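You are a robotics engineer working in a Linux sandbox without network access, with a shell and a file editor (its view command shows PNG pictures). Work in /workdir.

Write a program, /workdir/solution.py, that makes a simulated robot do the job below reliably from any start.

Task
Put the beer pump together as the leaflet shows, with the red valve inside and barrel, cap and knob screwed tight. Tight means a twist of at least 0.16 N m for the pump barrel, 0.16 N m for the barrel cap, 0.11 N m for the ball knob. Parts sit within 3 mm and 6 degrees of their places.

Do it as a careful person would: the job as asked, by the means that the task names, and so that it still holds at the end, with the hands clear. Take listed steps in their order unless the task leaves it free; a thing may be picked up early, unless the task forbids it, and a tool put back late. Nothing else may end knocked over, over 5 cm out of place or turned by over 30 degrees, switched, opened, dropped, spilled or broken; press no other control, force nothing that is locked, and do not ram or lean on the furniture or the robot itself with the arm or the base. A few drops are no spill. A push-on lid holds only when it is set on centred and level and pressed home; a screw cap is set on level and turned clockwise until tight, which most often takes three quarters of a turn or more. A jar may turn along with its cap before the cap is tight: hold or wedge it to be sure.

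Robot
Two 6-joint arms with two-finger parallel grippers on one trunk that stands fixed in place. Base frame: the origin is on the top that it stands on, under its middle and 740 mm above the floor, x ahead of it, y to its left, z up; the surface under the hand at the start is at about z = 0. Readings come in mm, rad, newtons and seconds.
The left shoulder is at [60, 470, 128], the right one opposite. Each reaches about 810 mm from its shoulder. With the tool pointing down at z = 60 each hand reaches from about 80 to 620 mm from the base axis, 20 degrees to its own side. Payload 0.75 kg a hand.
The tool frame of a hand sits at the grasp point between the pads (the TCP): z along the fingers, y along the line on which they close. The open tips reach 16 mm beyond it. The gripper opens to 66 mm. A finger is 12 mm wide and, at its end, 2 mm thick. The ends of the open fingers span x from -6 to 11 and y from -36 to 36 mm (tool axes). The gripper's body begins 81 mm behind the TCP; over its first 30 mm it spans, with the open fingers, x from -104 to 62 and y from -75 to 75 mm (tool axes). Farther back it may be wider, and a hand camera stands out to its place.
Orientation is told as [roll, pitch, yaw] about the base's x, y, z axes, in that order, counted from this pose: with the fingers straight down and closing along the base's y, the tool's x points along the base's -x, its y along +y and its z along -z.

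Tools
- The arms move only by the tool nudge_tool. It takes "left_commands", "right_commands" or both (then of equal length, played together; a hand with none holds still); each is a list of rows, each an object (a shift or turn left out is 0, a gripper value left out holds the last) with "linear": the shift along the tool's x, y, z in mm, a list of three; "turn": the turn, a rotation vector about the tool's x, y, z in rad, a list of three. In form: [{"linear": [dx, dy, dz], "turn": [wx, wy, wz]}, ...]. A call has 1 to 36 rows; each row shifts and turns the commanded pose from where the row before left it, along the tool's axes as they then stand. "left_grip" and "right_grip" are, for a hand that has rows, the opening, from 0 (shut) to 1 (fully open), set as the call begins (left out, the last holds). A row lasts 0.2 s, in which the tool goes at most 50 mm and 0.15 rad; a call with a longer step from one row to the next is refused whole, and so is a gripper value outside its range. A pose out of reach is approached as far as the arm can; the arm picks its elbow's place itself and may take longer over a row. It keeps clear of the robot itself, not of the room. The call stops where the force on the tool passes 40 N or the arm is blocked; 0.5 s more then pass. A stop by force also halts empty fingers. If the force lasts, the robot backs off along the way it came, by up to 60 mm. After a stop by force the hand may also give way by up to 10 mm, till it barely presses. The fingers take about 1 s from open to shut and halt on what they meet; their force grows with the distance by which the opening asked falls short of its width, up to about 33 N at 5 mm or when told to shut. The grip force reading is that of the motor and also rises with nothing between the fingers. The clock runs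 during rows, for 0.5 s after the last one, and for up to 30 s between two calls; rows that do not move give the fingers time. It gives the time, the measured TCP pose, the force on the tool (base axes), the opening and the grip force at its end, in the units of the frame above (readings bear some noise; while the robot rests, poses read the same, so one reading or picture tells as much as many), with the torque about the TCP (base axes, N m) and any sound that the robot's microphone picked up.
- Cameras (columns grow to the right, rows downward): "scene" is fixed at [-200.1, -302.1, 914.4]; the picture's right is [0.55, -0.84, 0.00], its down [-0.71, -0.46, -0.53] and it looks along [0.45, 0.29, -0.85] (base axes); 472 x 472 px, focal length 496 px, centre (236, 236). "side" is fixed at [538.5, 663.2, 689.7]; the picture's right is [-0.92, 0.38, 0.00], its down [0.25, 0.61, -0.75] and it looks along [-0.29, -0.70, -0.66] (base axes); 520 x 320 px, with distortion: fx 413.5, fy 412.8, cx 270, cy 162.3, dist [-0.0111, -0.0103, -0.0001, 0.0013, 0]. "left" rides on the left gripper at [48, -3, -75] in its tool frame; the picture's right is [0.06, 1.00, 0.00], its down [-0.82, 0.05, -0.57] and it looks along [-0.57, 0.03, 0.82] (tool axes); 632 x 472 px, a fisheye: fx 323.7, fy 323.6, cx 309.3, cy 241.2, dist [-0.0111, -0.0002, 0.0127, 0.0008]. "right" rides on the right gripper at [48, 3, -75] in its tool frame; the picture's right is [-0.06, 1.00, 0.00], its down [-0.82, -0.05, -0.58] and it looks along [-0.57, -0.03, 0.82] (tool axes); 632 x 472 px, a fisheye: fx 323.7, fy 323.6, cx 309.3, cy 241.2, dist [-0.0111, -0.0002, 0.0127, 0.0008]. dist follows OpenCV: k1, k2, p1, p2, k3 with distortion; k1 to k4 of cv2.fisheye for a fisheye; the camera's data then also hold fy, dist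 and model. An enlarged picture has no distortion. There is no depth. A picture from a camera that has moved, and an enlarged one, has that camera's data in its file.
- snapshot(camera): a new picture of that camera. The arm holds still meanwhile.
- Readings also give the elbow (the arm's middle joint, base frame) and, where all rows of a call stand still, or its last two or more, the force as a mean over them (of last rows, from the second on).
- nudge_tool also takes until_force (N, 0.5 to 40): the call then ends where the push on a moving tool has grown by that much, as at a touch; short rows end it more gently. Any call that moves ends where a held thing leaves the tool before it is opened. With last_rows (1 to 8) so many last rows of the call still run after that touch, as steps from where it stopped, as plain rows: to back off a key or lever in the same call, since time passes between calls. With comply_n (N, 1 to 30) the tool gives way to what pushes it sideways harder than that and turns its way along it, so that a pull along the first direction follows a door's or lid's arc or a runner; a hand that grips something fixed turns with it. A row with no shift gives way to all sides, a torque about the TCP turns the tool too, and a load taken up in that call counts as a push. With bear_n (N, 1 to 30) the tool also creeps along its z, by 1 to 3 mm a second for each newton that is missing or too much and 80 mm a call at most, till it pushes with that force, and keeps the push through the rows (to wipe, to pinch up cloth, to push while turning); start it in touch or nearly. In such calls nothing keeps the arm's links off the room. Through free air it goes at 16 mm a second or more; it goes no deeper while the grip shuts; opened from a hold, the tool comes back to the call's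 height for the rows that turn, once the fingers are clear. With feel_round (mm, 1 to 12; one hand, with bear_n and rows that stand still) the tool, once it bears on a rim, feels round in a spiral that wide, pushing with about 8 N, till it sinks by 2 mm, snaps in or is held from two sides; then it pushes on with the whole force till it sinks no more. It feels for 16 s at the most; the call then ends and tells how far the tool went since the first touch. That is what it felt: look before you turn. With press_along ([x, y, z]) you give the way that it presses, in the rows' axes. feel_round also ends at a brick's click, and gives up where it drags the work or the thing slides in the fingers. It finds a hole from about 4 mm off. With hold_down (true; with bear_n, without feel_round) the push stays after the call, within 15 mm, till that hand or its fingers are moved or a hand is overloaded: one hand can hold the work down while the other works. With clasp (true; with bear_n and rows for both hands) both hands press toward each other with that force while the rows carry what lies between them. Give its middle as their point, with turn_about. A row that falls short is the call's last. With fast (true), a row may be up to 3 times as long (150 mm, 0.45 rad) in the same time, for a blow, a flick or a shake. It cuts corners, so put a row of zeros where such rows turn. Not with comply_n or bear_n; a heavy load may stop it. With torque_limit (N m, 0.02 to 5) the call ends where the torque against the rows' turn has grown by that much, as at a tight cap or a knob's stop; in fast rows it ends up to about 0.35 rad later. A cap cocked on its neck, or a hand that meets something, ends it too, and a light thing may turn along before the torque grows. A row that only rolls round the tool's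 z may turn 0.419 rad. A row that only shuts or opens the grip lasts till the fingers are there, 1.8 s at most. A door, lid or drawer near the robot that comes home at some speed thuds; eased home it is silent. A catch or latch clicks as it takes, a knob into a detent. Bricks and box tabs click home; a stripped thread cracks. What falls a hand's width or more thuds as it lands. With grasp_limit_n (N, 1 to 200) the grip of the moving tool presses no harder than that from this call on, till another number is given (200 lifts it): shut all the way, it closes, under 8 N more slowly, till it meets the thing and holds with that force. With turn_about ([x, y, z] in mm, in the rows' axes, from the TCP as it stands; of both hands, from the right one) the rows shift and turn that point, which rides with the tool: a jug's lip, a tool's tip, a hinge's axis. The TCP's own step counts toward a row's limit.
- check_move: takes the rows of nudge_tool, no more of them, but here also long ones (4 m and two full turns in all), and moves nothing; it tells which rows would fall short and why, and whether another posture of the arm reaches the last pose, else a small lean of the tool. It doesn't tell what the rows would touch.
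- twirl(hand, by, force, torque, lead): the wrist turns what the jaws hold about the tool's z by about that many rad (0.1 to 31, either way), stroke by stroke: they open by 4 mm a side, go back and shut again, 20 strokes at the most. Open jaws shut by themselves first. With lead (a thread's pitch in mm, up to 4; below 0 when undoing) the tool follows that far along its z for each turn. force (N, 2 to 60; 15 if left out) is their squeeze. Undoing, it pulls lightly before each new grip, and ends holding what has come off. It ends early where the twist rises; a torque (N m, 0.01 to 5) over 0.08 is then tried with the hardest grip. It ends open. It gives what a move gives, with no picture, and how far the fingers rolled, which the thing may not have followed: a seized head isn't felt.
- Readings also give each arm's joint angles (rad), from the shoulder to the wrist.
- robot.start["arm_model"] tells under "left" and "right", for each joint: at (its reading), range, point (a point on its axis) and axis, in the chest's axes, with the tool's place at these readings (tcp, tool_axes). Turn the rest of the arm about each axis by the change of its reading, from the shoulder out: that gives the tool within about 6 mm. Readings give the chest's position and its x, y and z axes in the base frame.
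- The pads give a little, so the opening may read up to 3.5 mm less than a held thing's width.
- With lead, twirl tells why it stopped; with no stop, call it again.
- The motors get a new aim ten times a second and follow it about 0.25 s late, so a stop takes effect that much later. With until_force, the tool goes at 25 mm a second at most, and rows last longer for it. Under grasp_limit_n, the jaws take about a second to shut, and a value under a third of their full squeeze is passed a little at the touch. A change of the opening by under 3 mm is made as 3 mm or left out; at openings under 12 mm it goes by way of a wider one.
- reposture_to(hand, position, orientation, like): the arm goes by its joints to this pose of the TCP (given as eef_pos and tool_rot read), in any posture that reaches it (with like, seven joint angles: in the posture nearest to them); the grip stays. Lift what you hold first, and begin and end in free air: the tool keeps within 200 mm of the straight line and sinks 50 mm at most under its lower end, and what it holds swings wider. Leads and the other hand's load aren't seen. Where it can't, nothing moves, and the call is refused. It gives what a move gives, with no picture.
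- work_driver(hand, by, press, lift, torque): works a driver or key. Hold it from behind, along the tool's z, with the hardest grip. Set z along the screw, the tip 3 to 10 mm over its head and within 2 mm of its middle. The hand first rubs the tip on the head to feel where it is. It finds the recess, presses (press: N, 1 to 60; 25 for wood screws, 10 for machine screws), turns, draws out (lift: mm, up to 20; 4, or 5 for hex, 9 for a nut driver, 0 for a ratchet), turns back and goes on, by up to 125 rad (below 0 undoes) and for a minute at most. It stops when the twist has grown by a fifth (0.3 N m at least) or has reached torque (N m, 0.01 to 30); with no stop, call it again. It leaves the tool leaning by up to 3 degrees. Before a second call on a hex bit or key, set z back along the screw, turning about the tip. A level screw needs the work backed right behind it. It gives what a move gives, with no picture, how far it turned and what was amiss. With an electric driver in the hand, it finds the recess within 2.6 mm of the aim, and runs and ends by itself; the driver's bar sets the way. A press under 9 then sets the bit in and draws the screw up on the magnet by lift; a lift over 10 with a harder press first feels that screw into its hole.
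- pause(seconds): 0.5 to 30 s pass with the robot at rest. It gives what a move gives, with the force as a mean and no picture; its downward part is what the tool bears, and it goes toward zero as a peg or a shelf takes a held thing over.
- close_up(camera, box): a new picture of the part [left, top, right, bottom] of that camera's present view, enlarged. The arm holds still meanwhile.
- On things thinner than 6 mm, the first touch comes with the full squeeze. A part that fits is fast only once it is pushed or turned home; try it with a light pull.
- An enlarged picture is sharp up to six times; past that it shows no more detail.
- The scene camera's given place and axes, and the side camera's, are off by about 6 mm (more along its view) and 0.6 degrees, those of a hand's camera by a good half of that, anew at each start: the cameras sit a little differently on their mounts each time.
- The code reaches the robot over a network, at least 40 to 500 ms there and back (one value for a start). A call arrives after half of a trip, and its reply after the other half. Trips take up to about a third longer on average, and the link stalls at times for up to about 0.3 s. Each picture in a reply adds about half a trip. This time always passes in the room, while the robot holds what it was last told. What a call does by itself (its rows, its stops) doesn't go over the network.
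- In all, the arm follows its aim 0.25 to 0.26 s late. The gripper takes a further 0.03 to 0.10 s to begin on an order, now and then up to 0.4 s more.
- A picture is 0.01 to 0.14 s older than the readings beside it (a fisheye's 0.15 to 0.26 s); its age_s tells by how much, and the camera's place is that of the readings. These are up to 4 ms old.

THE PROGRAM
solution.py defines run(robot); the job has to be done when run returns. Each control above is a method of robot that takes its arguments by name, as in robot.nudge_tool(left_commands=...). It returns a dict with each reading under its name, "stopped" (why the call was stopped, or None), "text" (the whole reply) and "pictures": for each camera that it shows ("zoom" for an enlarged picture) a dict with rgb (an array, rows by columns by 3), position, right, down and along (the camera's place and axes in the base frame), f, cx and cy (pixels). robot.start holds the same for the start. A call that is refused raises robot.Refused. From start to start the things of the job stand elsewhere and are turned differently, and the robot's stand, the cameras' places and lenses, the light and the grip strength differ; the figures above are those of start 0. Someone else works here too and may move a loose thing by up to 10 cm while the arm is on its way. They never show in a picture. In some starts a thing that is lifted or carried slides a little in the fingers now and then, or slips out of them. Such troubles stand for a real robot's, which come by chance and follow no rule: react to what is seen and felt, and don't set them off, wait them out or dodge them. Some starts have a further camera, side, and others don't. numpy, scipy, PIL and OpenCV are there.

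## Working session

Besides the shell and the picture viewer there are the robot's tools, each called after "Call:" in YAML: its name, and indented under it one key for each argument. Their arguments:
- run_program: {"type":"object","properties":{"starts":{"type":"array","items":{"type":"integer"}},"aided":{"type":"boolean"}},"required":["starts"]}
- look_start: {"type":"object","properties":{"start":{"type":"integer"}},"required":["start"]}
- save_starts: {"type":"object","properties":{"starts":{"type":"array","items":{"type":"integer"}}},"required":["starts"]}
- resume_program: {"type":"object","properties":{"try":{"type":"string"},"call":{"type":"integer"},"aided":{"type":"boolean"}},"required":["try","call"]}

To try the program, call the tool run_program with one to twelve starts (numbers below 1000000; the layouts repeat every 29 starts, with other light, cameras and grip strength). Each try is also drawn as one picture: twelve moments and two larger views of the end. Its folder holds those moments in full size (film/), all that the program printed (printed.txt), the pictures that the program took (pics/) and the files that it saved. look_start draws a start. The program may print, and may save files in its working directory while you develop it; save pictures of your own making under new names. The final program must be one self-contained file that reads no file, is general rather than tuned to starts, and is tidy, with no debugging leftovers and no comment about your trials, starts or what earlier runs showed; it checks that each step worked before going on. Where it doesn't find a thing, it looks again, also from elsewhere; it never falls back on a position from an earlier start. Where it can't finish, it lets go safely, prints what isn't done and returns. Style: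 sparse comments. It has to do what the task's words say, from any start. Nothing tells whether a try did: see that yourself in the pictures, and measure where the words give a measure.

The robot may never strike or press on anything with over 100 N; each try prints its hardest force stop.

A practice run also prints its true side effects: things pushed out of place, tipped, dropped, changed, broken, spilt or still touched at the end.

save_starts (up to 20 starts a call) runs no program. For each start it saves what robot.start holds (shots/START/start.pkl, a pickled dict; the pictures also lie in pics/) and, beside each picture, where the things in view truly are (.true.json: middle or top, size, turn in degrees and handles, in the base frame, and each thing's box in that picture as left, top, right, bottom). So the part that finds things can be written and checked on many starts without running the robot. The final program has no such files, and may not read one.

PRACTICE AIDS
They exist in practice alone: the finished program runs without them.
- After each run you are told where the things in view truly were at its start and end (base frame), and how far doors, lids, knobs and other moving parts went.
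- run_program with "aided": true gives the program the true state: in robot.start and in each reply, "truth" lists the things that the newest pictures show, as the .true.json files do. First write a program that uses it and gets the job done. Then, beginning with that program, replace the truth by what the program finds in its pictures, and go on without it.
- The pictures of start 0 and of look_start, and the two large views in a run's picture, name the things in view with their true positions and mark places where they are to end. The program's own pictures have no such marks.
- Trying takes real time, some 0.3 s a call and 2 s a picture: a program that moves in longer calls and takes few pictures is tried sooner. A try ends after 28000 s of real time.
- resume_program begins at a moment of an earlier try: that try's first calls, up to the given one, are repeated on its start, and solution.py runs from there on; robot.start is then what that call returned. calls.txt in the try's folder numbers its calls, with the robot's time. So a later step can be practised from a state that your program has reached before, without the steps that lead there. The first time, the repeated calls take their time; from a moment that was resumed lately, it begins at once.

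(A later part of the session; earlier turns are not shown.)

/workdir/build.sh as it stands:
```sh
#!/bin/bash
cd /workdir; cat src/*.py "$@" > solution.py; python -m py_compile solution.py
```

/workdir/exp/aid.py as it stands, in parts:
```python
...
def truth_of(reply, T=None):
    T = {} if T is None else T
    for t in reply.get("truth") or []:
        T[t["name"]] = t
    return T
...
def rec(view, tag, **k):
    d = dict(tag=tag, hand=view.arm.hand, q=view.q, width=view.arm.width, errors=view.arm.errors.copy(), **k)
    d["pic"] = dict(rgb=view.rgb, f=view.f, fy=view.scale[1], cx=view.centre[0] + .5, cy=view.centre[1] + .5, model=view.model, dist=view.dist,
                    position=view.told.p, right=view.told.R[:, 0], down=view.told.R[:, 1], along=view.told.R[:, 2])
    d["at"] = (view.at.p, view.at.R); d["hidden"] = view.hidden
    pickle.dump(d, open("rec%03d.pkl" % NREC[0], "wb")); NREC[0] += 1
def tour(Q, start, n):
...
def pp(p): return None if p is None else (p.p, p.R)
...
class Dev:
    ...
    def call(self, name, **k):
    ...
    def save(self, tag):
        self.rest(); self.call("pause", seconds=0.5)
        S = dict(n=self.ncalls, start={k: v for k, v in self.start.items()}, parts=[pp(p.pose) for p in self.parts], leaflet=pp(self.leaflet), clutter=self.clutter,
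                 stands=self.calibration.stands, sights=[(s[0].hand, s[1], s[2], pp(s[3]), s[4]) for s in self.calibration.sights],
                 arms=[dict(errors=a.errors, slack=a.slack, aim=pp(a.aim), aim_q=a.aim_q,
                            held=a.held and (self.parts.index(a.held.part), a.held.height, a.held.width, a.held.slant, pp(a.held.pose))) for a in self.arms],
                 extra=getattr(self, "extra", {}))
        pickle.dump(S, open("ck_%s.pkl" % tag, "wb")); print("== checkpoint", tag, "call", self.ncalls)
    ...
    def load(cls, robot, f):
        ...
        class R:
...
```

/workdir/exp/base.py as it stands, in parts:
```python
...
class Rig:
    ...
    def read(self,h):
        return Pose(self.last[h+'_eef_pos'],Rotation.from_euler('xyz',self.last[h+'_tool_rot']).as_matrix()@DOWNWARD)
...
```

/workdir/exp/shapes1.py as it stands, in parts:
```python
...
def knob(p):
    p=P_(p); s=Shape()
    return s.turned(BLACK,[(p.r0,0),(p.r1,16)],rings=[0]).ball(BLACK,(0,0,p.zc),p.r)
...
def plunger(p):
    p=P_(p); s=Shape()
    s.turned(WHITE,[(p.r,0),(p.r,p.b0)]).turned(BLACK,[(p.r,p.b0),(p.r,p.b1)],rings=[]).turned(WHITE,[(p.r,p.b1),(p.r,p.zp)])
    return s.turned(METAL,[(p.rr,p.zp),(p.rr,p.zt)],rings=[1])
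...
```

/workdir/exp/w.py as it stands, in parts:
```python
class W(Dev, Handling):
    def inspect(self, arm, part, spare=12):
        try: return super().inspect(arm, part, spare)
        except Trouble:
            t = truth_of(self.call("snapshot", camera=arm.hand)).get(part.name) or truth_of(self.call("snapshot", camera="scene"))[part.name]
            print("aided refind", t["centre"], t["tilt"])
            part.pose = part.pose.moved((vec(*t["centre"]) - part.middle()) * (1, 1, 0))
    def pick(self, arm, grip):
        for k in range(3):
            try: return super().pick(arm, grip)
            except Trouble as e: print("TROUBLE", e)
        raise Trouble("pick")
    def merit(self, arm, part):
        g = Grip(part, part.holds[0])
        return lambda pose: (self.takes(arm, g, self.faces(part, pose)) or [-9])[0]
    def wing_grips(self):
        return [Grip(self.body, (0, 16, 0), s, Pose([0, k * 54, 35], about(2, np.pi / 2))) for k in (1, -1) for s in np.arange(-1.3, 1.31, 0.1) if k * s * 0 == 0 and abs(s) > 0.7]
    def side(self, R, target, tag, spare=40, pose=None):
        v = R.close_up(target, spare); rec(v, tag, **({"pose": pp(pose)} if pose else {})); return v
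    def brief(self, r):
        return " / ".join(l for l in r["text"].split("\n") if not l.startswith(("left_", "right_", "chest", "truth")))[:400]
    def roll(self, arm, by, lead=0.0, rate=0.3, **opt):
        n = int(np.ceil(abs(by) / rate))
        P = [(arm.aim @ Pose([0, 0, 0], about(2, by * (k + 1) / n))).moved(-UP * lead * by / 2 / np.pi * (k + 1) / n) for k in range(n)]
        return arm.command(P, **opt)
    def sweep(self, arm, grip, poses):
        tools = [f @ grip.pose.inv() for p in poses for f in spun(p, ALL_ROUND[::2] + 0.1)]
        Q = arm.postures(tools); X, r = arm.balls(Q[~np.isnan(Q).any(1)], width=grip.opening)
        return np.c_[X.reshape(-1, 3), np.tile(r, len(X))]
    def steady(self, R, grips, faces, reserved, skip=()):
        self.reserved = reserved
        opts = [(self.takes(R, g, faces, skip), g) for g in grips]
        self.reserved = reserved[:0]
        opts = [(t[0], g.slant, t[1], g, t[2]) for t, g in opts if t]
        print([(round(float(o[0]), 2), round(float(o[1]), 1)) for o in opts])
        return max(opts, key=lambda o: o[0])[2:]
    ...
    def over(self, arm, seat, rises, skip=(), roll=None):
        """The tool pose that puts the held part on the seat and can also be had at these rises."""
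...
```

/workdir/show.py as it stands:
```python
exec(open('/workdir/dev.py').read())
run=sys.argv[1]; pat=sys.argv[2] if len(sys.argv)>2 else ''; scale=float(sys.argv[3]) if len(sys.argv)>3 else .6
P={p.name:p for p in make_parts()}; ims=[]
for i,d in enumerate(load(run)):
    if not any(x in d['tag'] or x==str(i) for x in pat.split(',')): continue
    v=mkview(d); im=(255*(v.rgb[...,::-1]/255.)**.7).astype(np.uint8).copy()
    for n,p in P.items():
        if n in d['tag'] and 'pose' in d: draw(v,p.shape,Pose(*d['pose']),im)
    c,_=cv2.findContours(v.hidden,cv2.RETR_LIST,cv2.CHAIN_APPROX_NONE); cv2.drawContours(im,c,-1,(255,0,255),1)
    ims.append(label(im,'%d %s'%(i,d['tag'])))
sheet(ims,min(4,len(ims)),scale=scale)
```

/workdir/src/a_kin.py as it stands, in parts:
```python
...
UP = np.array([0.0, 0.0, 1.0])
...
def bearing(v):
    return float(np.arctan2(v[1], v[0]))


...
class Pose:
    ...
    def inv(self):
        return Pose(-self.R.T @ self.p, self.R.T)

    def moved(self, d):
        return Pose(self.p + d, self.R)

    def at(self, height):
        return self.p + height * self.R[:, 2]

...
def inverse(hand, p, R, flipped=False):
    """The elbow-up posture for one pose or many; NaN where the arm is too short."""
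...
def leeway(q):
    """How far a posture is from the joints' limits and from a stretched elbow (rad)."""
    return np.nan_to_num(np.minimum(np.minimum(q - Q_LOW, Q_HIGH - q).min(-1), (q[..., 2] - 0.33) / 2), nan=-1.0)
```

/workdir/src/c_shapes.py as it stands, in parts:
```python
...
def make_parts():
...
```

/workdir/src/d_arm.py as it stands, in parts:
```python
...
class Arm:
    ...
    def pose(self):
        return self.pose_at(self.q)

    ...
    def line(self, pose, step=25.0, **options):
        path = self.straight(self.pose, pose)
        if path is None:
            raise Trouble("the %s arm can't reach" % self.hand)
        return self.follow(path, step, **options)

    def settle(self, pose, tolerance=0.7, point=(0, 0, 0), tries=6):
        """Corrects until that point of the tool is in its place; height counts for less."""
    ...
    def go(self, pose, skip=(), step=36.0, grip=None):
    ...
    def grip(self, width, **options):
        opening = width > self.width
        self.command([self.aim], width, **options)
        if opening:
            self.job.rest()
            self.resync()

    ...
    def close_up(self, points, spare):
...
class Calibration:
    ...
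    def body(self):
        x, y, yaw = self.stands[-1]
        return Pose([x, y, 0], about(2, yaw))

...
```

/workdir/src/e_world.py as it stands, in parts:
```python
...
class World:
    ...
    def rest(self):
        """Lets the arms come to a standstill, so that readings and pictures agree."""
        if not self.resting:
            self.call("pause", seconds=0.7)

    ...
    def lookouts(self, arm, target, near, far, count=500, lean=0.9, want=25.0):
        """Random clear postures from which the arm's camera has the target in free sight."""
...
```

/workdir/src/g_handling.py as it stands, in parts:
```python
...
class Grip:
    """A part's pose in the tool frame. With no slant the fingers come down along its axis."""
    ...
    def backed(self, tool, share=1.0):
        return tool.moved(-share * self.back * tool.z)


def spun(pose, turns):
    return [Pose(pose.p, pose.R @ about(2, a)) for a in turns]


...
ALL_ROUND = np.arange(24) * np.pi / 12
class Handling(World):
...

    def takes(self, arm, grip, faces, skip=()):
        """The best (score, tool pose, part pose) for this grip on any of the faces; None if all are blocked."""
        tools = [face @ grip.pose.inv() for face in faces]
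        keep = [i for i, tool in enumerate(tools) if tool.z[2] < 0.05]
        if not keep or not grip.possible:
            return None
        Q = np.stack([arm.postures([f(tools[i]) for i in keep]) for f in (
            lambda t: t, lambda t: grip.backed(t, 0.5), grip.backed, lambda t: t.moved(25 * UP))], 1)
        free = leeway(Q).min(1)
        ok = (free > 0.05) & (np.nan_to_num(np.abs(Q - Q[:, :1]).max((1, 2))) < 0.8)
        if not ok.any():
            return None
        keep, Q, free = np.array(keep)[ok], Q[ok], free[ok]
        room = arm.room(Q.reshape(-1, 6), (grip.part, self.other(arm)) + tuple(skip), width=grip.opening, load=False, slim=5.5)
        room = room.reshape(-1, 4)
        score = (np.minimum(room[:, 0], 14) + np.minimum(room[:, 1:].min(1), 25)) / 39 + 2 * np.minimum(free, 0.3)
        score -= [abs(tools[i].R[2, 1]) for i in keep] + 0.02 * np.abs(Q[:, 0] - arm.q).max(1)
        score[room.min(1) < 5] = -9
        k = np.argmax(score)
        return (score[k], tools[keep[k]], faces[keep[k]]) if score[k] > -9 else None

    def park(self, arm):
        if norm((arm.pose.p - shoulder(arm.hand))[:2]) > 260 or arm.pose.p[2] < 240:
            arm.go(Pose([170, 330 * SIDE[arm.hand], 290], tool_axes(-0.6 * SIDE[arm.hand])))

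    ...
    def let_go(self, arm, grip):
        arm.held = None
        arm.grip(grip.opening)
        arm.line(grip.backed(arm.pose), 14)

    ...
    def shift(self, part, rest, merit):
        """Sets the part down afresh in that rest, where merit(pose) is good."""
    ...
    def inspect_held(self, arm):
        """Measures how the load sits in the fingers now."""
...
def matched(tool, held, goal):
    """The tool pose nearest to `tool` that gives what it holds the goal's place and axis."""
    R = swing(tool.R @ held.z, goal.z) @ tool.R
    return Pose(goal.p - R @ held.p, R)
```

View /workdir/v/a.png

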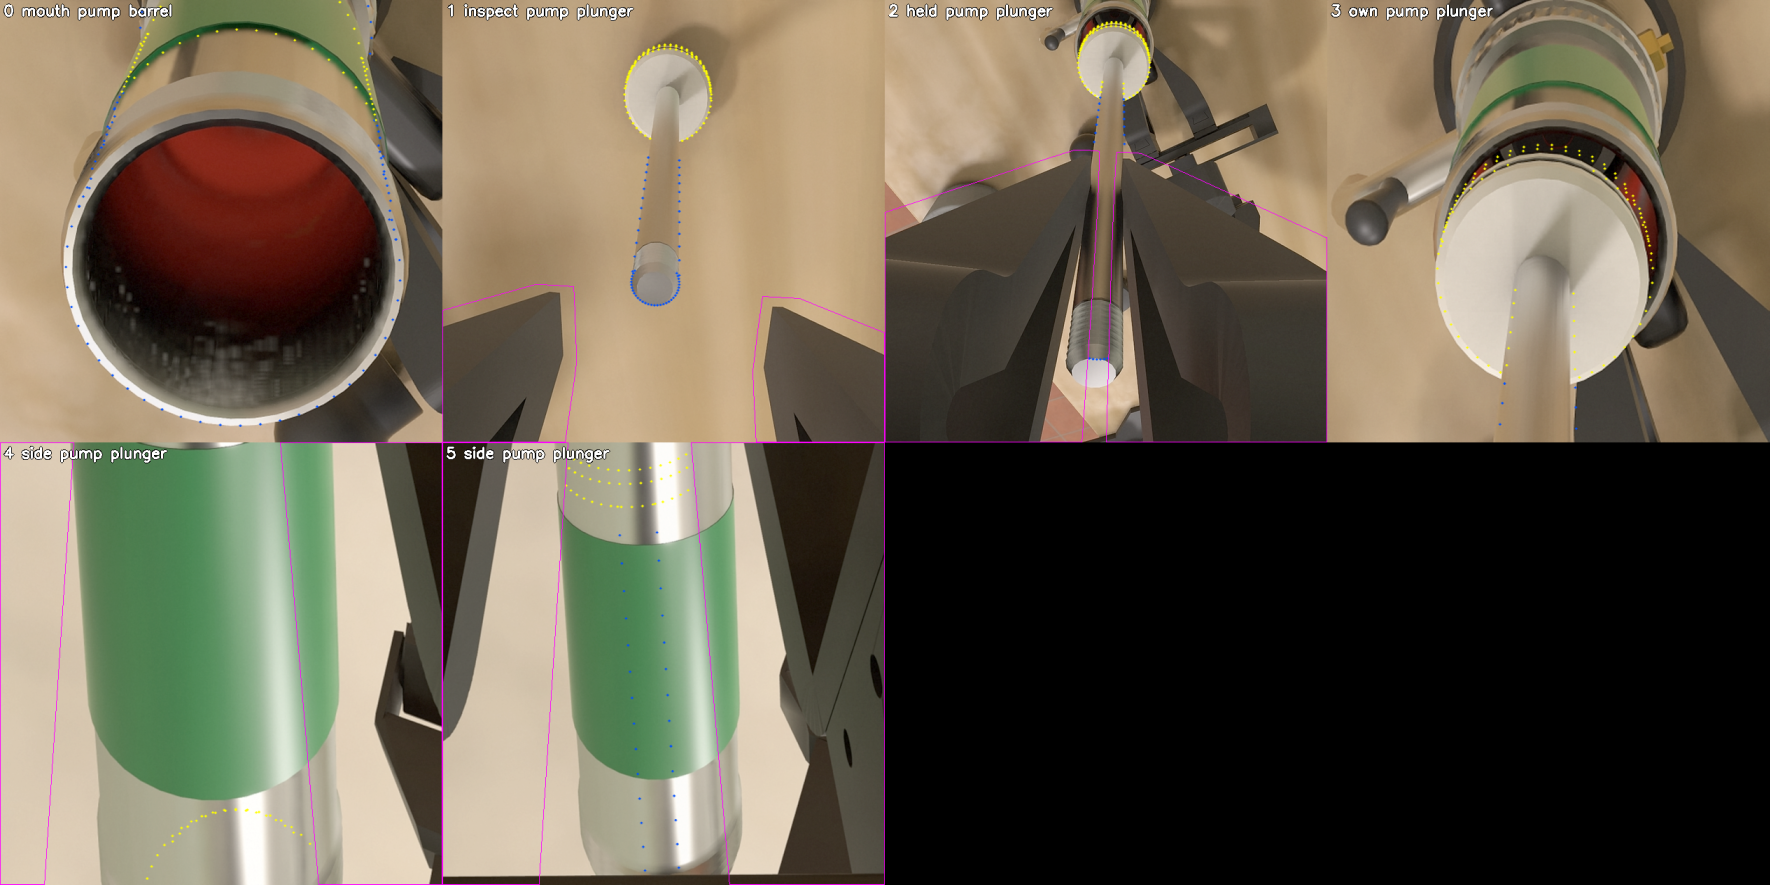

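```bash
cd /workdir; cat > exp/e11.py <<'EOF'
def run(robot):
    w = W.load(robot, "/workdir/runs/023_start0/ck_plunger_in.pkl"); L, R = w.arms
    seat = w.body.pose @ Pose([0, 0, 94])
    tool = matched(L.pose, L.held.pose, seat)
    L.settle(tool.moved(1 * UP), 0.7)
    w.plunger.pose = seat
    w.let_go(L, L.held)
    R.grip(38); R.line(R.pose.moved(-50 * R.pose.z), 14)
    v = L.close_up([seat.at(176)], 20); rec(v, "tip pump plunger", pose=pp(seat))
    print(truth_of(w.call("snapshot", camera="scene")).get("pump plunger"))
    w.shift(w.cap, w.cap.rests[0], w.merit(L, w.cap))
    w.shift(w.knob, w.knob.rests[0], w.merit(L, w.knob))
    w.park(R)
    w.save("cap_ready")
    w.pick(L, Grip(w.cap, w.cap.holds[0]))
    seat = w.body.pose @ Pose([0, 0, 190])
    tool = w.over(L, seat, (92, 0), (w.barrel, w.plunger))
    L.go(tool.moved(92 * UP)); w.inspect_held(L)
    tool = matched(L.pose, L.held.pose, seat)
    L.settle(tool.moved(85 * UP), 0.7, L.held.pose.p)
    for q in tour(w.lookouts(R, seat.at(80), 130, 250, 2500, lean=1.6), R.q, 2):
        R.go(q); w.side(R, seat.at(80), "side barrel cap", 40, L.pose @ L.held.pose)
    w.save("cap_over")
EOF
./build.sh exp/aid.py exp/w.py exp/e11.py
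```

```text
(no output)
```

Call:
resume_program:
  try: "023_start0"
  call: 312
  aided: true

```text
start 0: the program ran to its end; ended at 696 s after 84 calls; force stops 0; side effects: kp cap is still touched; picture: runs/024_start0/film.png
truly, at the start (base frame, mm): check valve middle [416.0, 99.0, 12.0], turned 15.0 degrees; pump plunger middle [447.0, 149.0, 88.0], turned 139.0 degrees; pump barrel middle [433.0, -95.0, 21.0], turned -46.0 degrees; barrel cap middle [92.0, -149.0, 12.0], turned -48.0 degrees; ball knob middle [155.0, 29.0, 17.0], turned -99.0 degrees; beer pump body middle [293.0, 50.0, 42.0], turned -90.0 degrees; drying block middle [315.0, 295.0, 9.0], turned -90.0 degrees; leaflet middle [634.0, 70.0, 133.0], turned -94.0 degrees
truly, at the end (base frame, mm): pump plunger middle [232.0, 139.0, 182.0], turned 119.0 degrees; pump barrel middle [231.0, 139.0, 137.0], turned 178.0 degrees; barrel cap middle [230.0, 141.0, 286.0], turned -23.0 degrees; ball knob middle [124.0, 237.0, 23.0], turned -45.0 degrees; beer pump body middle [214.0, 138.0, 42.0], turned -89.0 degrees; drying block middle [315.0, 295.0, 9.0], turned -90.0 degrees; leaflet middle [634.0, 70.0, 133.0], turned -94.0 degrees
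{'name': 'pump plunger', 'centre': [232.0, 139.0, 182.0], 'size': [31.0, 31.0, 176.0], 'yaw': 119.0, 'tilt': 0, 'foot_top_z': [94.0, 270.0]}
shift barrel cap right slant -0.12 9 [180. -60.   0.] 4.57
inspect barrel cap 0.73 [ 1.23 -0.6   0.68]
pick barrel cap width 46.8 off [-0.52 -0.35 -0.92] [-0.3   1.35 -0.45]
held barrel cap ['0.70', '0.71', '0.66', '0.13'] [ 0.03 -0.15 -0.17] [ 0.02 -0.01  0.  ] width 46.8
place barrel cap [-0.2   0.6   0.17] [ 0.63 -0.17  5.37]
shift ball knob left slant -0.84 27.2 [120. 240.   0.] 4.45
inspect ball knob 0.94 [-0.42 -0.22  0.99]
pick ball knob width 33.1 off [0.13 0.05 1.01] [0.06 0.68 1.04]
held ball knob ['1.00', '1.00', '1.00', '0.15'] [-0.29 -0.13 -1.61] [-0.02 -0.01 -0.02] width 33.1
place ball knob [ 0.95 -1.87  1.63] [ 1.63  2.63 10.45]
== checkpoint cap_ready call 373
inspect barrel cap 0.45 [-0.02 -1.    0.67]
pick barrel cap width 46.6 off [-0.79  0.21 -0.39] [-1.68  0.05 -0.59]
over 0.39142909106017854 95.64354283029121
held barrel cap ['0.87', '0.87', '0.23', '0.05'] [ 0.41 -0.24 -2.  ] [ 0. -0. -0.] width 46.6
== checkpoint cap_over call 396
```

```bash
cd /workdir; python show.py 024_start0 "" 0.7
```

```text
(no output)
```

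View /workdir/v/a.png

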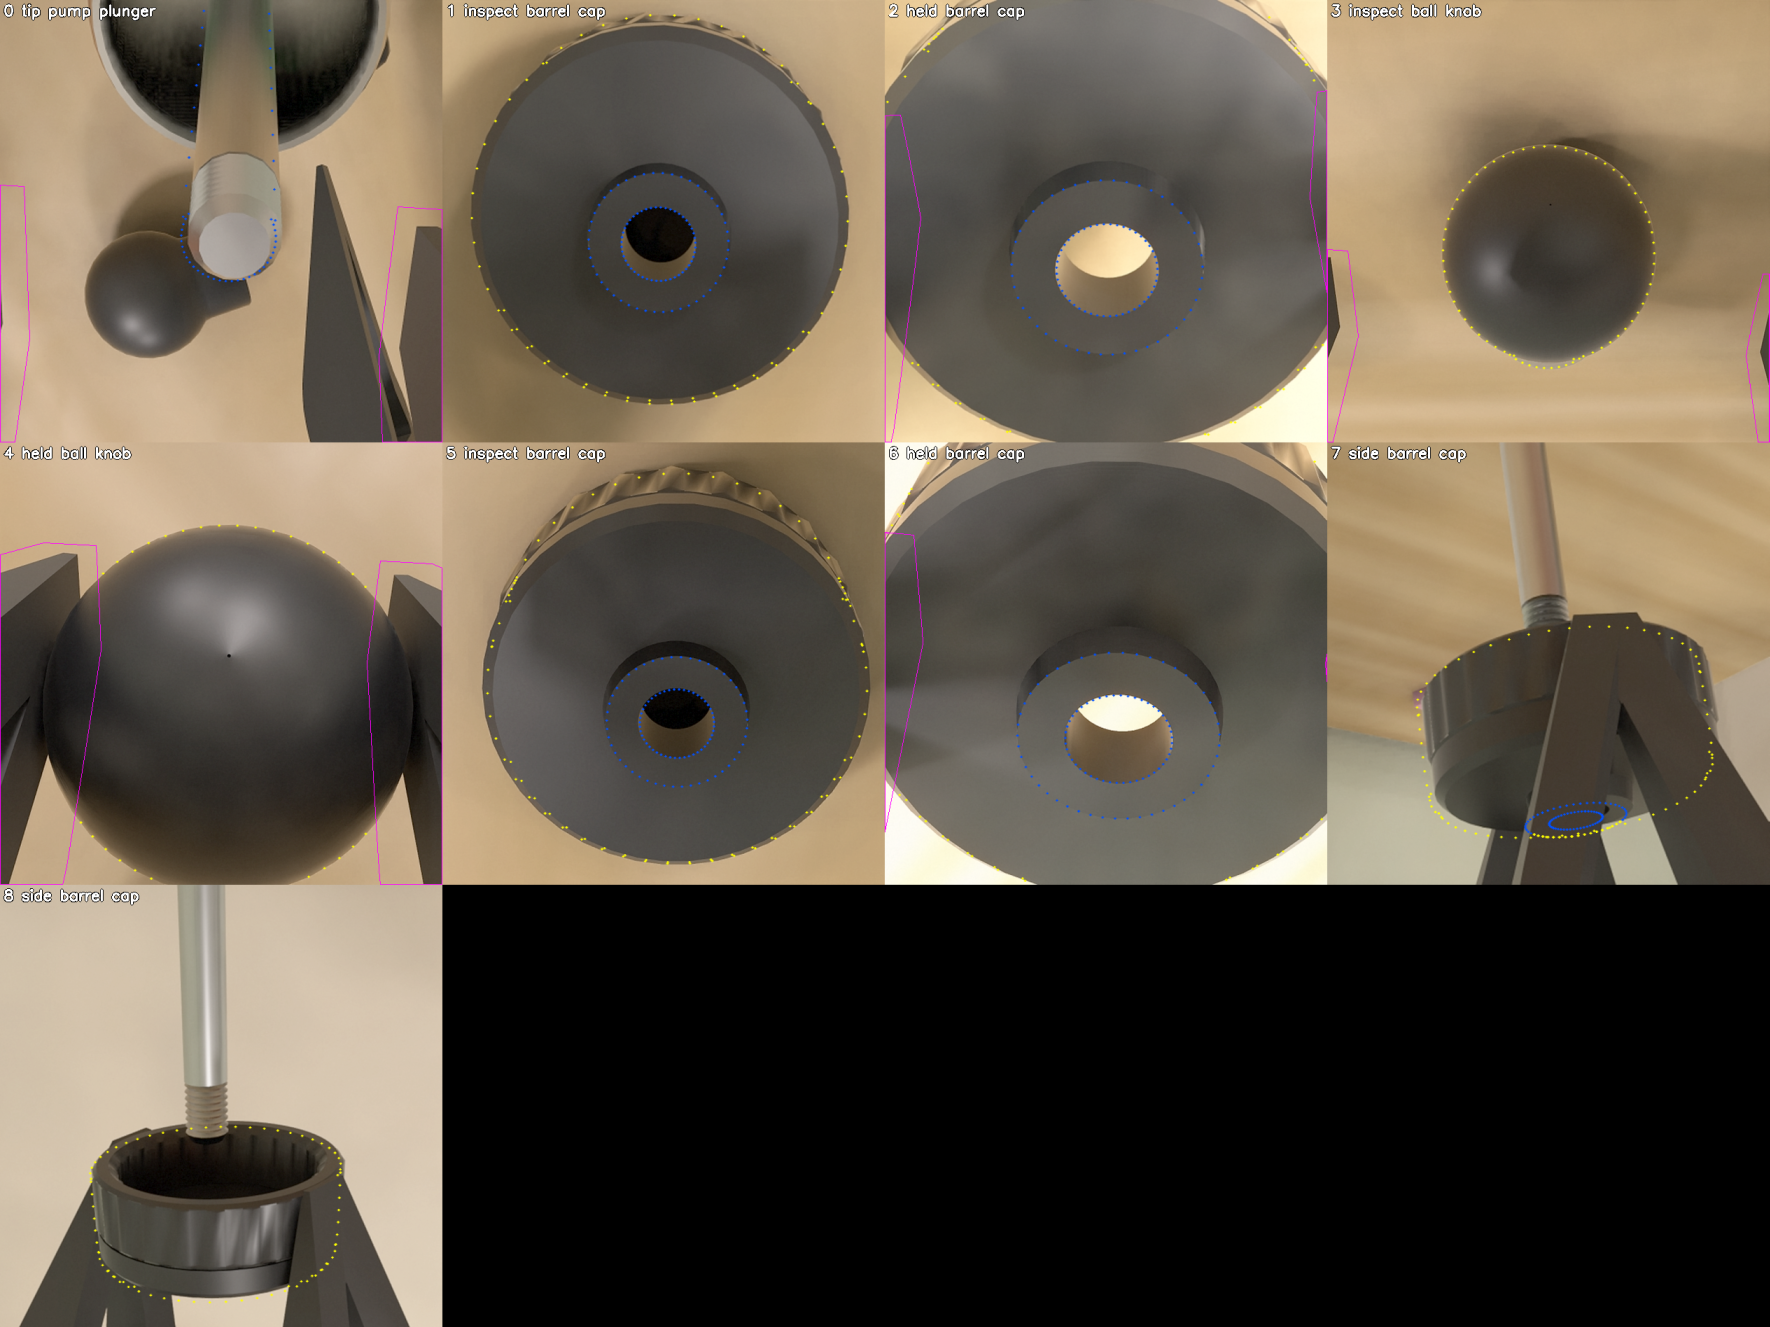

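```bash
cd /workdir; cat > exp/e12.py <<'EOF'
def run(robot):
    w = W.load(robot, "/workdir/runs/024_start0/ck_cap_over.pkl"); L, R = w.arms
    seat = w.body.pose @ Pose([0, 0, 190])
    tool = matched(L.pose, L.held.pose, seat)
    for z in np.r_[np.arange(75, 50, -4), 40, 30, 20, np.arange(14, -12, -3)]:
        r = L.line(tool.moved(z * UP), 3, learn=False, ease=False); w.rest()
        print(z, (L.pose @ L.held.pose).p - seat.p, L.force, L.width)
        if L.force[2] > 6: break
    print(truth_of(w.call("snapshot", camera="scene")).get("barrel cap"))
    grips = [g for g in w.wing_grips() if (g.pose.inv().p @ g.pose.inv().z - 35 * g.pose.inv().z[2]) < 0]
    tb, g, _ = w.steady(R, grips, [w.body.pose], w.sweep(L, L.held, [seat, seat.moved(10 * UP)]), (w.valve,))
    R.go(g.backed(tb), grip=g.opening); w.inspect(R, w.body)
    tb = w.body.pose @ g.pose.inv()
    R.line(tb.moved(-3 * tb.z), 12); R.settle(tb, 0.7); R.grip(0)
    w.save("cap_on")
    def log(r):
        print("q6 %.2f" % L.q[5], L.pose.p - tool.p, "F", L.force, "Tz %.2f" % r["left_wrist_torque"][2], "B", R.pose.p - b0, R.force, r["stopped"])
    b0 = R.pose.p
    for stroke in range(5):
        while L.q[5] > -2.7:
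            r = w.roll(L, min(1.2, L.q[5] + 2.85), 2.5, 0.06, torque_limit=0.18); log(r)
            if r["stopped"]: break
        if r["stopped"]: break
        L.grip(66); w.roll(L, -(2.85 - L.q[5])); L.grip(0); print("regrip", L.width)
    print(w.brief(r))
    print(truth_of(w.call("snapshot", camera="scene")).get("barrel cap"))
    w.save("cap_tight")
EOF
./build.sh exp/aid.py exp/w.py exp/e12.py
```

```text
(no output)
```

Call:
resume_program:
  try: "024_start0"
  call: 396
  aided: true

```text
start 0: the program ran to its end; ended at 853 s after 75 calls; force stops 0; side effects: kp body is still touched; kp cap is still touched; picture: runs/025_start0/film.png
truly, at the start (base frame, mm): check valve middle [416.0, 99.0, 12.0], turned 15.0 degrees; pump plunger middle [447.0, 149.0, 88.0], turned 139.0 degrees; pump barrel middle [433.0, -95.0, 21.0], turned -46.0 degrees; barrel cap middle [92.0, -149.0, 12.0], turned -48.0 degrees; ball knob middle [155.0, 29.0, 17.0], turned -99.0 degrees; beer pump body middle [293.0, 50.0, 42.0], turned -90.0 degrees; drying block middle [315.0, 295.0, 9.0], turned -90.0 degrees; leaflet middle [634.0, 70.0, 133.0], turned -94.0 degrees
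truly, at the end (base frame, mm): pump plunger middle [232.0, 139.0, 182.0], turned 119.0 degrees; pump barrel middle [232.0, 138.0, 137.0], turned 178.0 degrees; barrel cap middle [232.0, 138.0, 202.0], turned -16.0 degrees; ball knob middle [124.0, 237.0, 23.0], turned -45.0 degrees; beer pump body middle [215.0, 138.0, 42.0], turned -89.0 degrees; drying block middle [315.0, 295.0, 9.0], turned -90.0 degrees; leaflet middle [634.0, 70.0, 133.0], turned -94.0 degrees
.78] [ 2.55 -4.96  1.3 ] 45.5
5 [ 0.57 -0.75  7.55] [ 1.13 -2.49  6.66] 45.5
{'name': 'barrel cap', 'centre': [231.0, 139.0, 208.0], 'size': [48.0, 48.0, 23.0], 'yaw': -16.0, 'tilt': 0, 'foot_top_z': [196.0, 219.0]}
[(0.89, 0.9), (1.32, 1.0), (1.35, 1.1)]
inspect pump body 0.80 [-0.15  0.14 -0.13]
== checkpoint cap_on call 439
q6 -1.12 [-1.87 -1.05  7.06] F [-1.6  0.9  6.1] Tz 0.10 B [-0.02 -0.21 -0.01] [0.8 3.6 0.4] None
q6 -2.31 [-2.08  0.84  6.74] F [-3.3  1.9  4.8] Tz 0.10 B [ 0.09 -0.3  -0.01] [-0.8 -1.2  0.8] None
q6 -2.86 [-1.29  1.34  6.53] F [-1.9  2.   5.3] Tz 0.09 B [ 0.19 -0.3  -0.11] [-0.5 -1.4  0.9] None
regrip 45.4
q6 1.65 [-0.49  0.28  4.26] F [-2.3  1.5  1.1] Tz 0.06 B [ 0.21 -0.3  -0.1 ] [-1.2 -0.5  1.7] None
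q6 0.45 [-0.6   0.48  4.11] F [-1.3  2.7  0.5] Tz 0.14 B [ 0.21 -0.3  -0.1 ] [-0.5 -0.3  1.9] None
q6 -0.75 [-0.6   0.78  3.72] F [-0.5  1.6  0.8] Tz 0.09 B [ 0.23 -0.29  0.01] [ 0.6 -0.1  2.1] None
q6 -1.96 [-0.01  0.88  3.17] F [-0.8  0.6 -0.4] Tz 0.05 B [ 0.21 -0.3   0.01] [-0.2 -0.2  1.8] None
q6 -2.84 [0.2  0.58 2.85] F [-1.   0.9 -0.1] Tz 0.10 B [ 0.21 -0.2   0.  ] [-0.1  0.6  1.7] None
regrip 45.9
q6 1.65 [-0.18 -0.51  2.77] F [-0.4  0.3  0. ] Tz 0.08 B [ 0.31 -0.29 -0.09] [-0.7  0.3  0.8] None
q6 0.45 [-0.6   0.4   2.33] F [-0.2 -0.2  1.5] Tz 0.11 B [ 0.3  -0.31 -0.1 ] [ 0.6 -0.5  1.1] None
q6 -0.75 [-0.12  0.9   1.93] F [-0.9  0.   0.1] Tz 0.10 B [ 0.31 -0.4  -0.1 ] [-0.3  0.7  1.2] None
q6 -1.95 [0.79 0.8  1.48] F [ 0.8 -1.6 -0.3] Tz 0.10 B [ 0.3  -0.31 -0.1 ] [-0.1  0.5  1.2] None
q6 -2.85 [0.8  0.4  1.15] F [-1.   0.9 -0.7] Tz 0.07 B [ 0.32 -0.19  0.11] [-0.9  0.1  2.1] None
regrip 46.6
q6 1.66 [0.2  0.6  1.19] F [-1.4  0.6  0.3] Tz 0.12 B [ 0.42 -0.29 -0.09] [-0.4 -0.7  1. ] None
q6 0.46 [0.29 0.31 0.93] F [ 0.4 -2.2 -0.7] Tz 0.10 B [ 0.42 -0.29 -0.09] [-1.1  0.9  2.7] None
q6 -0.75 [0.19 0.31 0.62] F [-1.6  0.1  0.6] Tz 0.11 B [ 0.42 -0.19  0.01] [0.  0.8 1.5] None
q6 -1.71 [0.19 0.31 0.28] F [0.1 0.6 1.3] Tz -0.32 B [ 0.37 -0.21 -0.12] [ 1.3  0.9 -0.8] stopped in row 18 (left hand): the torque grew by the amount asked; the commanded pose is now the measured one
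clock: 850.0 / left joints allow a turn about the tool's z of: [1.222, -4.712] / stopped in row 18 (left hand): the torque grew by the amount asked; the commanded pose is now the measured one
{'name': 'barrel cap', 'centre': [232.0, 138.0, 202.0], 'size': [48.0, 48.0, 23.0], 'yaw': -16.0, 'tilt': 0, 'foot_top_z': [190.0, 213.0]}
== checkpoint cap_tight call 471
```

```bash
cd /workdir; cat > exp/e13.py <<'EOF'
def run(robot):
    w = W.load(robot, "/workdir/runs/025_start0/ck_cap_tight.pkl"); L, R = w.arms
    w.cap.pose = w.body.pose @ Pose([0, 0, 190])
    for k in range(3):
        r = w.roll(L, 0.03, 0, 0.02); print(r["left_wrist_torque"], L.q[5])
    w.let_go(L, L.held)
    R.grip(38); R.line(R.pose.moved(-50 * R.pose.z), 14)
    w.pick(L, Grip(w.knob, w.knob.holds[0]))
    seat = w.body.pose @ Pose([0, 0, 260])
    tool = w.over(L, seat, (25, 0), (w.barrel, w.plunger, w.cap), 2.7)
    L.go(tool.moved(25 * UP)); w.inspect_held(L)
    tool = matched(L.pose, L.held.pose, seat)
    L.settle(tool.moved(15 * UP), 0.7, L.held.pose.p)
    grips = [Grip(w.plunger, (140, 8, d), s * k) for s in np.arange(1.1, 1.6, 0.1) for k in (1, -1) for d in (4,)]
    tb, g, face = w.steady(R, grips, spun(w.plunger.pose, ALL_ROUND), w.sweep(L, L.held, [seat, seat.moved(10 * UP)]), (w.cap, w.barrel))
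    R.go(g.backed(tb), grip=g.opening); w.side(R, seat.at(5), "side ball knob", 50, L.pose @ L.held.pose)
    R.line(tb.moved(-3 * tb.z), 12); R.settle(tb, 0.7); w.side(R, seat.at(5), "side pump plunger", 50, w.plunger.pose)
    R.grip(0); w.side(R, seat.at(5), "side ball knob", 50, L.pose @ L.held.pose)
    print("R", R.width, R.pose.p - tb.p)
    w.save("knob_over")
    for z in np.arange(12, -12, -2):
        r = L.line(tool.moved(z * UP), 3, learn=False, ease=False); w.rest()
        print(z, (L.pose @ L.held.pose).p - seat.p, L.force, L.width)
        if L.force[2] > 5: break
    w.side(R, seat.at(5), "side ball knob", 50, L.pose @ L.held.pose)
    print(truth_of(w.call("snapshot", camera="scene")).get("ball knob"))
    w.save("knob_on")
EOF
./build.sh exp/aid.py exp/w.py exp/e13.py
```

```text
(no output)
```

Call:
resume_program:
  try: "025_start0"
  call: 471
  aided: true

```text
start 0: the program crashed; ended at 900 s after 28 calls; force stops 0; side effects: kp knob is still touched; picture: runs/026_start0/film.png
truly, at the start (base frame, mm): check valve middle [416.0, 99.0, 12.0], turned 15.0 degrees; pump plunger middle [447.0, 149.0, 88.0], turned 139.0 degrees; pump barrel middle [433.0, -95.0, 21.0], turned -46.0 degrees; barrel cap middle [92.0, -149.0, 12.0], turned -48.0 degrees; ball knob middle [155.0, 29.0, 17.0], turned -99.0 degrees; beer pump body middle [293.0, 50.0, 42.0], turned -90.0 degrees; drying block middle [315.0, 295.0, 9.0], turned -90.0 degrees; leaflet middle [634.0, 70.0, 133.0], turned -94.0 degrees
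truly, at the end (base frame, mm): pump plunger middle [233.0, 139.0, 182.0], turned 117.0 degrees; pump barrel middle [233.0, 139.0, 137.0], turned 176.0 degrees; barrel cap middle [233.0, 139.0, 202.0], turned -17.0 degrees; ball knob middle [229.0, 139.0, 296.0], turned -94.0 degrees; beer pump body middle [215.0, 139.0, 42.0], turned -90.0 degrees; drying block middle [315.0, 295.0, 9.0], turned -90.0 degrees; leaflet middle [634.0, 70.0, 133.0], turned -94.0 degrees
[-0.27, -0.02, 0.28] -1.7063755447753182
[-0.29, -0.09, 0.62] -1.7322555264780994
[-0.04, -0.02, 0.7] -1.7595018138925314
inspect ball knob 0.83 [-0.59 -0.78  0.87]
pick ball knob width 31.7 off [-0.29  0.02  0.5 ] [-0.62 -0.26  1.38]
over 0.33719554006091523 150.54826288090044
held ball knob ['0.82', '0.80', '0.78', '0.28'] [-2.53 -0.08 -1.92] [ 0.12 -0.    0.01] width 31.5
[]
Traceback (most recent call last):
  File "solution.py", line 1379, in run
    tb, g, face = w.steady(R, grips, spun(w.plunger.pose, ALL_ROUND), w.sweep(L, L.held, [seat, seat.moved(10 * UP)]), (w.cap, w.barrel))
                  ~~~~~~~~^^^^^^^^^^^^^^^^^^^^^^^^^^^^^^^^^^^^^^^^^^^^^^^^^^^^^^^^^^^^^^^^^^^^^^^^^^^^^^^^^^^^^^^^^^^^^^^^^^^^^^^^^^^^^^^
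  File "solution.py", line 1342, in steady
    return max(opts, key=lambda o: o[0])[2:]
           ~~~^^^^^^^^^^^^^^^^^^^^^^^^^^
ValueError: max() iterable argument is empty
```

```bash
cd /workdir; python show.py 026_start0 "" 1; cat > /tmp/t1.py <<'EOF'
exec(open('/workdir/dev.py').read())
P=make_parts(); pl=P[3]
for spot in [(231,139),(231,80),(260,100),(200,60),(300,140)]:
  print(spot)
  for s in np.r_[-np.arange(1.0,1.7,.1),np.arange(1.0,1.7,.1)]:
    g=Grip(pl,(140,8,4),s)
    tools=[f@g.pose.inv() for f in spun(Pose([*spot,94]),ALL_ROUND)]
    Q=inverse('right',np.array([t.p for t in tools]),np.array([t.R for t in tools]))
    Q2=inverse('right',np.array([g.backed(t).p for t in tools]),np.array([t.R for t in tools]))
    f=np.minimum(leeway(Q),leeway(Q2)); k=np.argmax(f)
    print(' %.1f'%s,g.possible,'cam up' if tools[k].R[2,0]>0 else 'cam down',(f>0.05).sum(),f[k].round(2),Q[k],np.degrees(bearing(tools[k].z)).round())
EOF
python /tmp/t1.py
```

```text
(231, 139)
 -1.0 True cam up 6 0.42 [ 1.47  0.48  1.17 -0.83  0.81 -2.08] 45.0
 -1.1 True cam up 8 0.47 [ 1.48  0.46  1.26 -1.03  0.73 -1.89] 45.0
 -1.2 True cam up 8 0.47 [1.09 0.46 1.33 1.25 0.72 1.67] 105.0
 -1.3 True cam up 8 0.47 [1.08 0.46 1.39 1.47 0.72 1.46] 105.0
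 -1.4 True cam up 8 0.5 [1.08 0.47 1.44 1.69 0.75 1.25] 105.0
 -1.5 True cam up 8 0.55 [1.07 0.49 1.48 1.88 0.8  1.08] 105.0
 -1.6 True cam up 8 0.6 [ 1.51  0.51  1.53 -2.07  0.86 -0.91] 45.0
 1.0 True cam down 7 0.42 [ 1.47  0.48  1.17 -0.83  0.81  1.06] 45.0
 1.1 True cam down 8 0.47 [ 1.48  0.46  1.26 -1.03  0.73  1.25] 45.0
 1.2 True cam down 8 0.47 [ 1.09  0.46  1.33  1.25  0.72 -1.47] 105.0
 1.3 True cam down 8 0.47 [ 1.08  0.46  1.39  1.47  0.72 -1.69] 105.0
 1.4 True cam down 8 0.5 [ 1.08  0.47  1.44  1.69  0.75 -1.89] 105.0
 1.5 True cam down 8 0.55 [ 1.07  0.49  1.48  1.88  0.8  -2.06] 105.0
 1.6 True cam down 8 0.6 [ 1.51  0.51  1.53 -2.07  0.86  2.23] 45.0
(231, 80)
 -1.0 True cam up 10 0.56 [1.06 0.3  1.45 0.94 0.81 1.9 ] 105.0
 -1.1 True cam up 9 0.53 [ 1.54  0.38  1.39 -1.14  0.99 -1.64] 30.0
 -1.2 True cam up 9 0.56 [ 1.56  0.38  1.46 -1.29  0.98 -1.5 ] 30.0
 -1.3 True cam up 10 0.59 [ 1.57  0.38  1.51 -1.45  1.   -1.36] 30.0
 -1.4 True cam up 11 0.61 [ 1.58  0.4   1.56 -1.6   1.03 -1.22] 30.0
 -1.5 True cam up 10 0.64 [1.01 0.34 1.73 1.91 0.89 0.98] 105.0
 -1.6 True cam up 10 0.71 [1.01 0.37 1.76 2.05 0.98 0.85] 105.0
 1.0 True cam down 10 0.56 [ 1.06  0.3   1.45  0.94  0.81 -1.24] 105.0
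 1.1 True cam down 9 0.53 [ 1.54  0.38  1.39 -1.14  0.99  1.5 ] 30.0
 1.2 True cam down 9 0.56 [ 1.56  0.38  1.46 -1.29  0.98  1.64] 30.0
 1.3 True cam down 10 0.59 [ 1.57  0.38  1.51 -1.45  1.    1.79] 30.0
 1.4 True cam down 11 0.61 [ 1.58  0.4   1.56 -1.6   1.03  1.92] 30.0
 1.5 True cam down 10 0.64 [ 1.01  0.34  1.73  1.91  0.89 -2.16] 105.0
 1.6 True cam down 10 0.71 [ 1.01  0.37  1.76  2.05  0.98 -2.29] 105.0
(260, 100)
 -1.0 True cam up 9 0.47 [1.03 0.41 1.28 0.91 0.87 1.94] 105.0
 -1.1 True cam up 8 0.52 [1.01 0.4  1.36 1.1  0.82 1.76] 105.0
 -1.2 True cam up 7 0.55 [1.   0.39 1.43 1.3  0.8  1.58] 105.0
 -1.3 True cam up 8 0.56 [0.99 0.4  1.49 1.49 0.81 1.39] 105.0
 -1.4 True cam up 10 0.59 [0.98 0.41 1.54 1.68 0.84 1.21] 105.0
 -1.5 True cam up 10 0.62 [0.98 0.43 1.58 1.85 0.9  1.06] 105.0
 -1.6 True cam up 10 0.64 [0.98 0.46 1.6  1.99 0.97 0.94] 105.0
 1.0 True cam down 9 0.47 [ 1.03  0.41  1.28  0.91  0.87 -1.21] 105.0
 1.1 True cam down 8 0.52 [ 1.01  0.4   1.36  1.1   0.82 -1.38] 105.0
 1.2 True cam down 7 0.55 [ 1.    0.39  1.43  1.3   0.8  -1.57] 105.0
 1.3 True cam down 8 0.56 [ 0.99  0.4   1.49  1.49  0.81 -1.75] 105.0
 1.4 True cam down 10 0.59 [ 0.98  0.41  1.54  1.68  0.84 -1.93] 105.0
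 1.5 True cam down 10 0.62 [ 0.98  0.43  1.58  1.85  0.9  -2.08] 105.0
 1.6 True cam down 10 0.64 [ 0.98  0.46  1.6   1.99  0.97 -2.21] 105.0
(200, 60)
 -1.0 True cam up 10 0.55 [1.04 0.31 1.44 1.01 1.05 1.71] 120.0
 -1.1 True cam up 10 0.59 [1.02 0.3  1.5  1.16 1.03 1.57] 120.0
 -1.2 True cam up 10 0.62 [1.   0.31 1.56 1.31 1.03 1.44] 120.0
 -1.3 True cam up 10 0.64 [0.99 0.32 1.61 1.46 1.05 1.31] 120.0
 -1.4 True cam up 10 0.66 [0.98 0.34 1.65 1.59 1.09 1.18] 120.0
 -1.5 True cam up 10 0.68 [0.97 0.36 1.69 1.72 1.14 1.07] 120.0
 -1.6 True cam up 10 0.73 [ 1.58  0.28  1.9  -2.11  0.98 -0.78] 45.0
 1.0 True cam down 11 0.55 [ 1.04  0.31  1.44  1.01  1.05 -1.44] 120.0
 1.1 True cam down 10 0.59 [ 1.02  0.3   1.5   1.16  1.03 -1.57] 120.0
 1.2 True cam down 10 0.62 [ 1.    0.31  1.56  1.31  1.03 -1.7 ] 120.0
 1.3 True cam down 10 0.64 [ 0.99  0.32  1.61  1.46  1.05 -1.84] 120.0
 1.4 True cam down 10 0.66 [ 0.98  0.34  1.65  1.59  1.09 -1.96] 120.0
 1.5 True cam down 10 0.68 [ 0.97  0.36  1.69  1.72  1.14 -2.07] 120.0
 1.6 True cam down 10 0.69 [ 0.97  0.4   1.71  1.84  1.21 -2.16] 120.0
(300, 140)
 -1.0 True cam up 6 0.39 [1.07 0.52 1.1  0.68 0.7  2.3 ] 90.0
 -1.1 True cam up 8 0.38 [ 1.34  0.5   1.19 -0.92  0.63 -2.05] 45.0
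 -1.2 True cam up 6 0.38 [0.98 0.6  1.09 1.18 0.87 1.74] 105.0
 -1.3 True cam up 6 0.42 [0.97 0.59 1.17 1.37 0.85 1.56] 105.0
 -1.4 True cam up 6 0.45 [0.96 0.6  1.22 1.56 0.86 1.39] 105.0
 -1.5 True cam up 8 0.47 [0.96 0.61 1.27 1.73 0.89 1.23] 105.0
 -1.6 True cam up 8 0.48 [0.95 0.64 1.3  1.89 0.94 1.09] 105.0
 1.0 True cam down 6 0.39 [ 1.07  0.52  1.1   0.68  0.7  -0.84] 90.0
 1.1 True cam down 8 0.38 [ 1.34  0.5   1.19 -0.92  0.63  1.09] 45.0
 1.2 True cam down 6 0.38 [ 0.98  0.6   1.09  1.18  0.87 -1.4 ] 105.0
 1.3 True cam down 6 0.42 [ 0.97  0.59  1.17  1.37  0.85 -1.58] 105.0
 1.4 True cam down 6 0.45 [ 0.96  0.6   1.22  1.56  0.86 -1.75] 105.0
 1.5 True cam down 8 0.47 [ 0.96  0.61  1.27  1.73  0.89 -1.91] 105.0
 1.6 True cam down 8 0.48 [ 0.95  0.64  1.3   1.89  0.94 -2.05] 105.0
```

View /workdir/v/a.png

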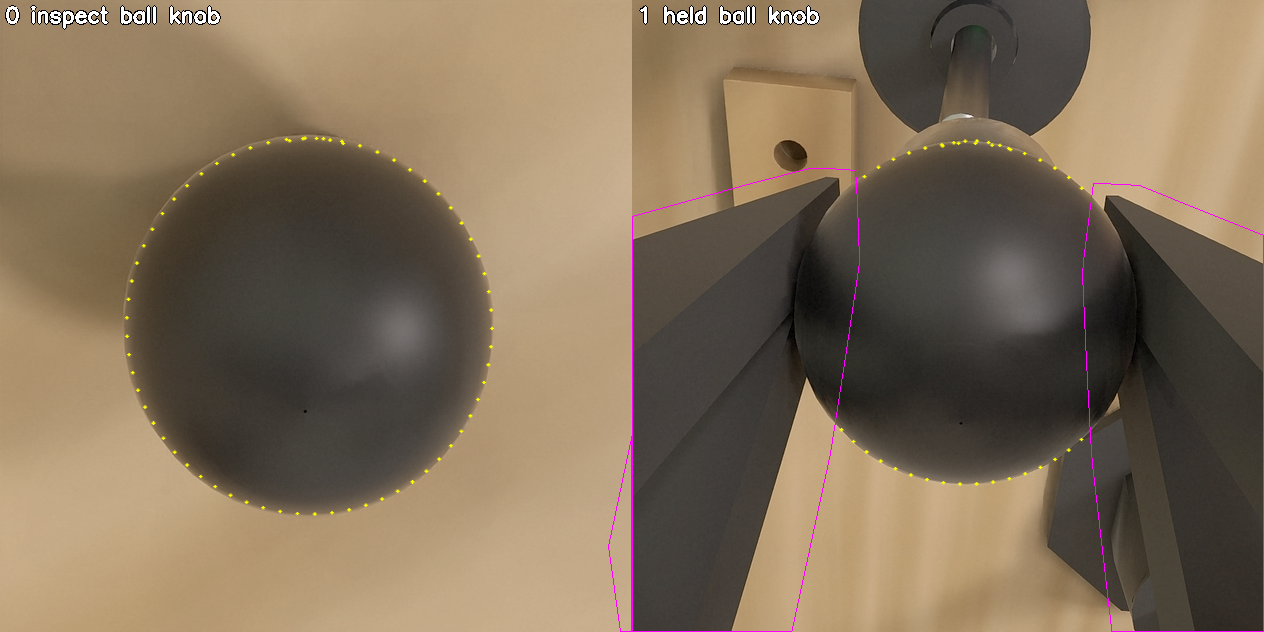

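```bash
cd /workdir; python - <<'EOF'
s=open('src/g_handling.py').read()
s=s.replace("def takes(self, arm, grip, faces, skip=()):","def takes(self, arm, grip, faces, skip=(), lift=25.0):").replace("lambda t: t.moved(25 * UP))], 1)","lambda t: t.moved(lift * UP))], 1)")
open('src/g_handling.py','w').write(s)
s=open('exp/w.py').read()
s=s.replace("self.takes(R, g, faces, skip), g)","self.takes(R, g, faces, skip, 0), g)")
open('exp/w.py','w').write(s)
s=open('exp/e13.py').read()
s=s.replace("L.go(tool.moved(25 * UP)); w.inspect_held(L)","L.go(tool.moved(25 * UP))")
open('exp/e13.py','w').write(s)
EOF
./build.sh exp/aid.py exp/w.py exp/e13.py
```

```text
(no output)
```

Call:
resume_program:
  try: "025_start0"
  call: 471
  aided: true

```text
start 0: the program ran to its end; ended at 937 s after 58 calls; force stops 0; side effects: kp plunger is still touched; kp knob is still touched; picture: runs/027_start0/film.png
truly, at the start (base frame, mm): check valve middle [416.0, 99.0, 12.0], turned 15.0 degrees; pump plunger middle [447.0, 149.0, 88.0], turned 139.0 degrees; pump barrel middle [433.0, -95.0, 21.0], turned -46.0 degrees; barrel cap middle [92.0, -149.0, 12.0], turned -48.0 degrees; ball knob middle [155.0, 29.0, 17.0], turned -99.0 degrees; beer pump body middle [293.0, 50.0, 42.0], turned -90.0 degrees; drying block middle [315.0, 295.0, 9.0], turned -90.0 degrees; leaflet middle [634.0, 70.0, 133.0], turned -94.0 degrees
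truly, at the end (base frame, mm): pump plunger middle [231.0, 138.0, 182.0], turned 117.0 degrees; pump barrel middle [232.0, 138.0, 137.0], turned 176.0 degrees; barrel cap middle [232.0, 138.0, 202.0], turned -17.0 degrees; ball knob middle [230.0, 138.0, 289.0], turned -94.0 degrees; beer pump body middle [215.0, 138.0, 42.0], turned -91.0 degrees; drying block middle [315.0, 295.0, 9.0], turned -90.0 degrees; leaflet middle [634.0, 70.0, 133.0], turned -94.0 degrees
[-0.26, -0.02, 0.28] -1.7084016633984733
[-0.28, -0.08, 0.62] -1.7322555264780994
[-0.05, -0.02, 0.71] -1.755448970724122
inspect ball knob 0.64 [-0.73 -0.7   0.72]
pick ball knob width 31.7 off [-0.08  0.22  0.6 ] [-0.32 -0.25  1.48]
over 0.33873334602243577 150.69063830727904
[(0.99, -1.4), (1.26, 1.5), (1.33, -1.5)]
R 4.7 [-0.26 -0.02 -1.43]
== checkpoint knob_over call 516
12 [ 0.15 -0.5  11.27] [ 0.24 -0.42  1.51] 31.7
10 [ 0.18 -0.41  9.19] [ 0.65 -0.88  1.86] 31.7
8 [ 0.67 -0.34  7.2 ] [ 1.63 -4.62  1.23] 31.7
6 [ 0.39 -0.5   7.07] [ 3.37 -5.82  4.18] 31.7
4 [ 0.35 -0.66  6.84] [ 1.38 -3.11  5.52] 31.7
{'name': 'ball knob', 'centre': [230.0, 138.0, 289.0], 'size': [35.0, 35.0, 45.0], 'yaw': -94.0, 'tilt': 1, 'foot_top_z': [267.0, 312.0]}
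== checkpoint knob_on call 529
```

```bash
cd /workdir; python show.py 027_start0 "side" 0.75
```

```text
(no output)
```

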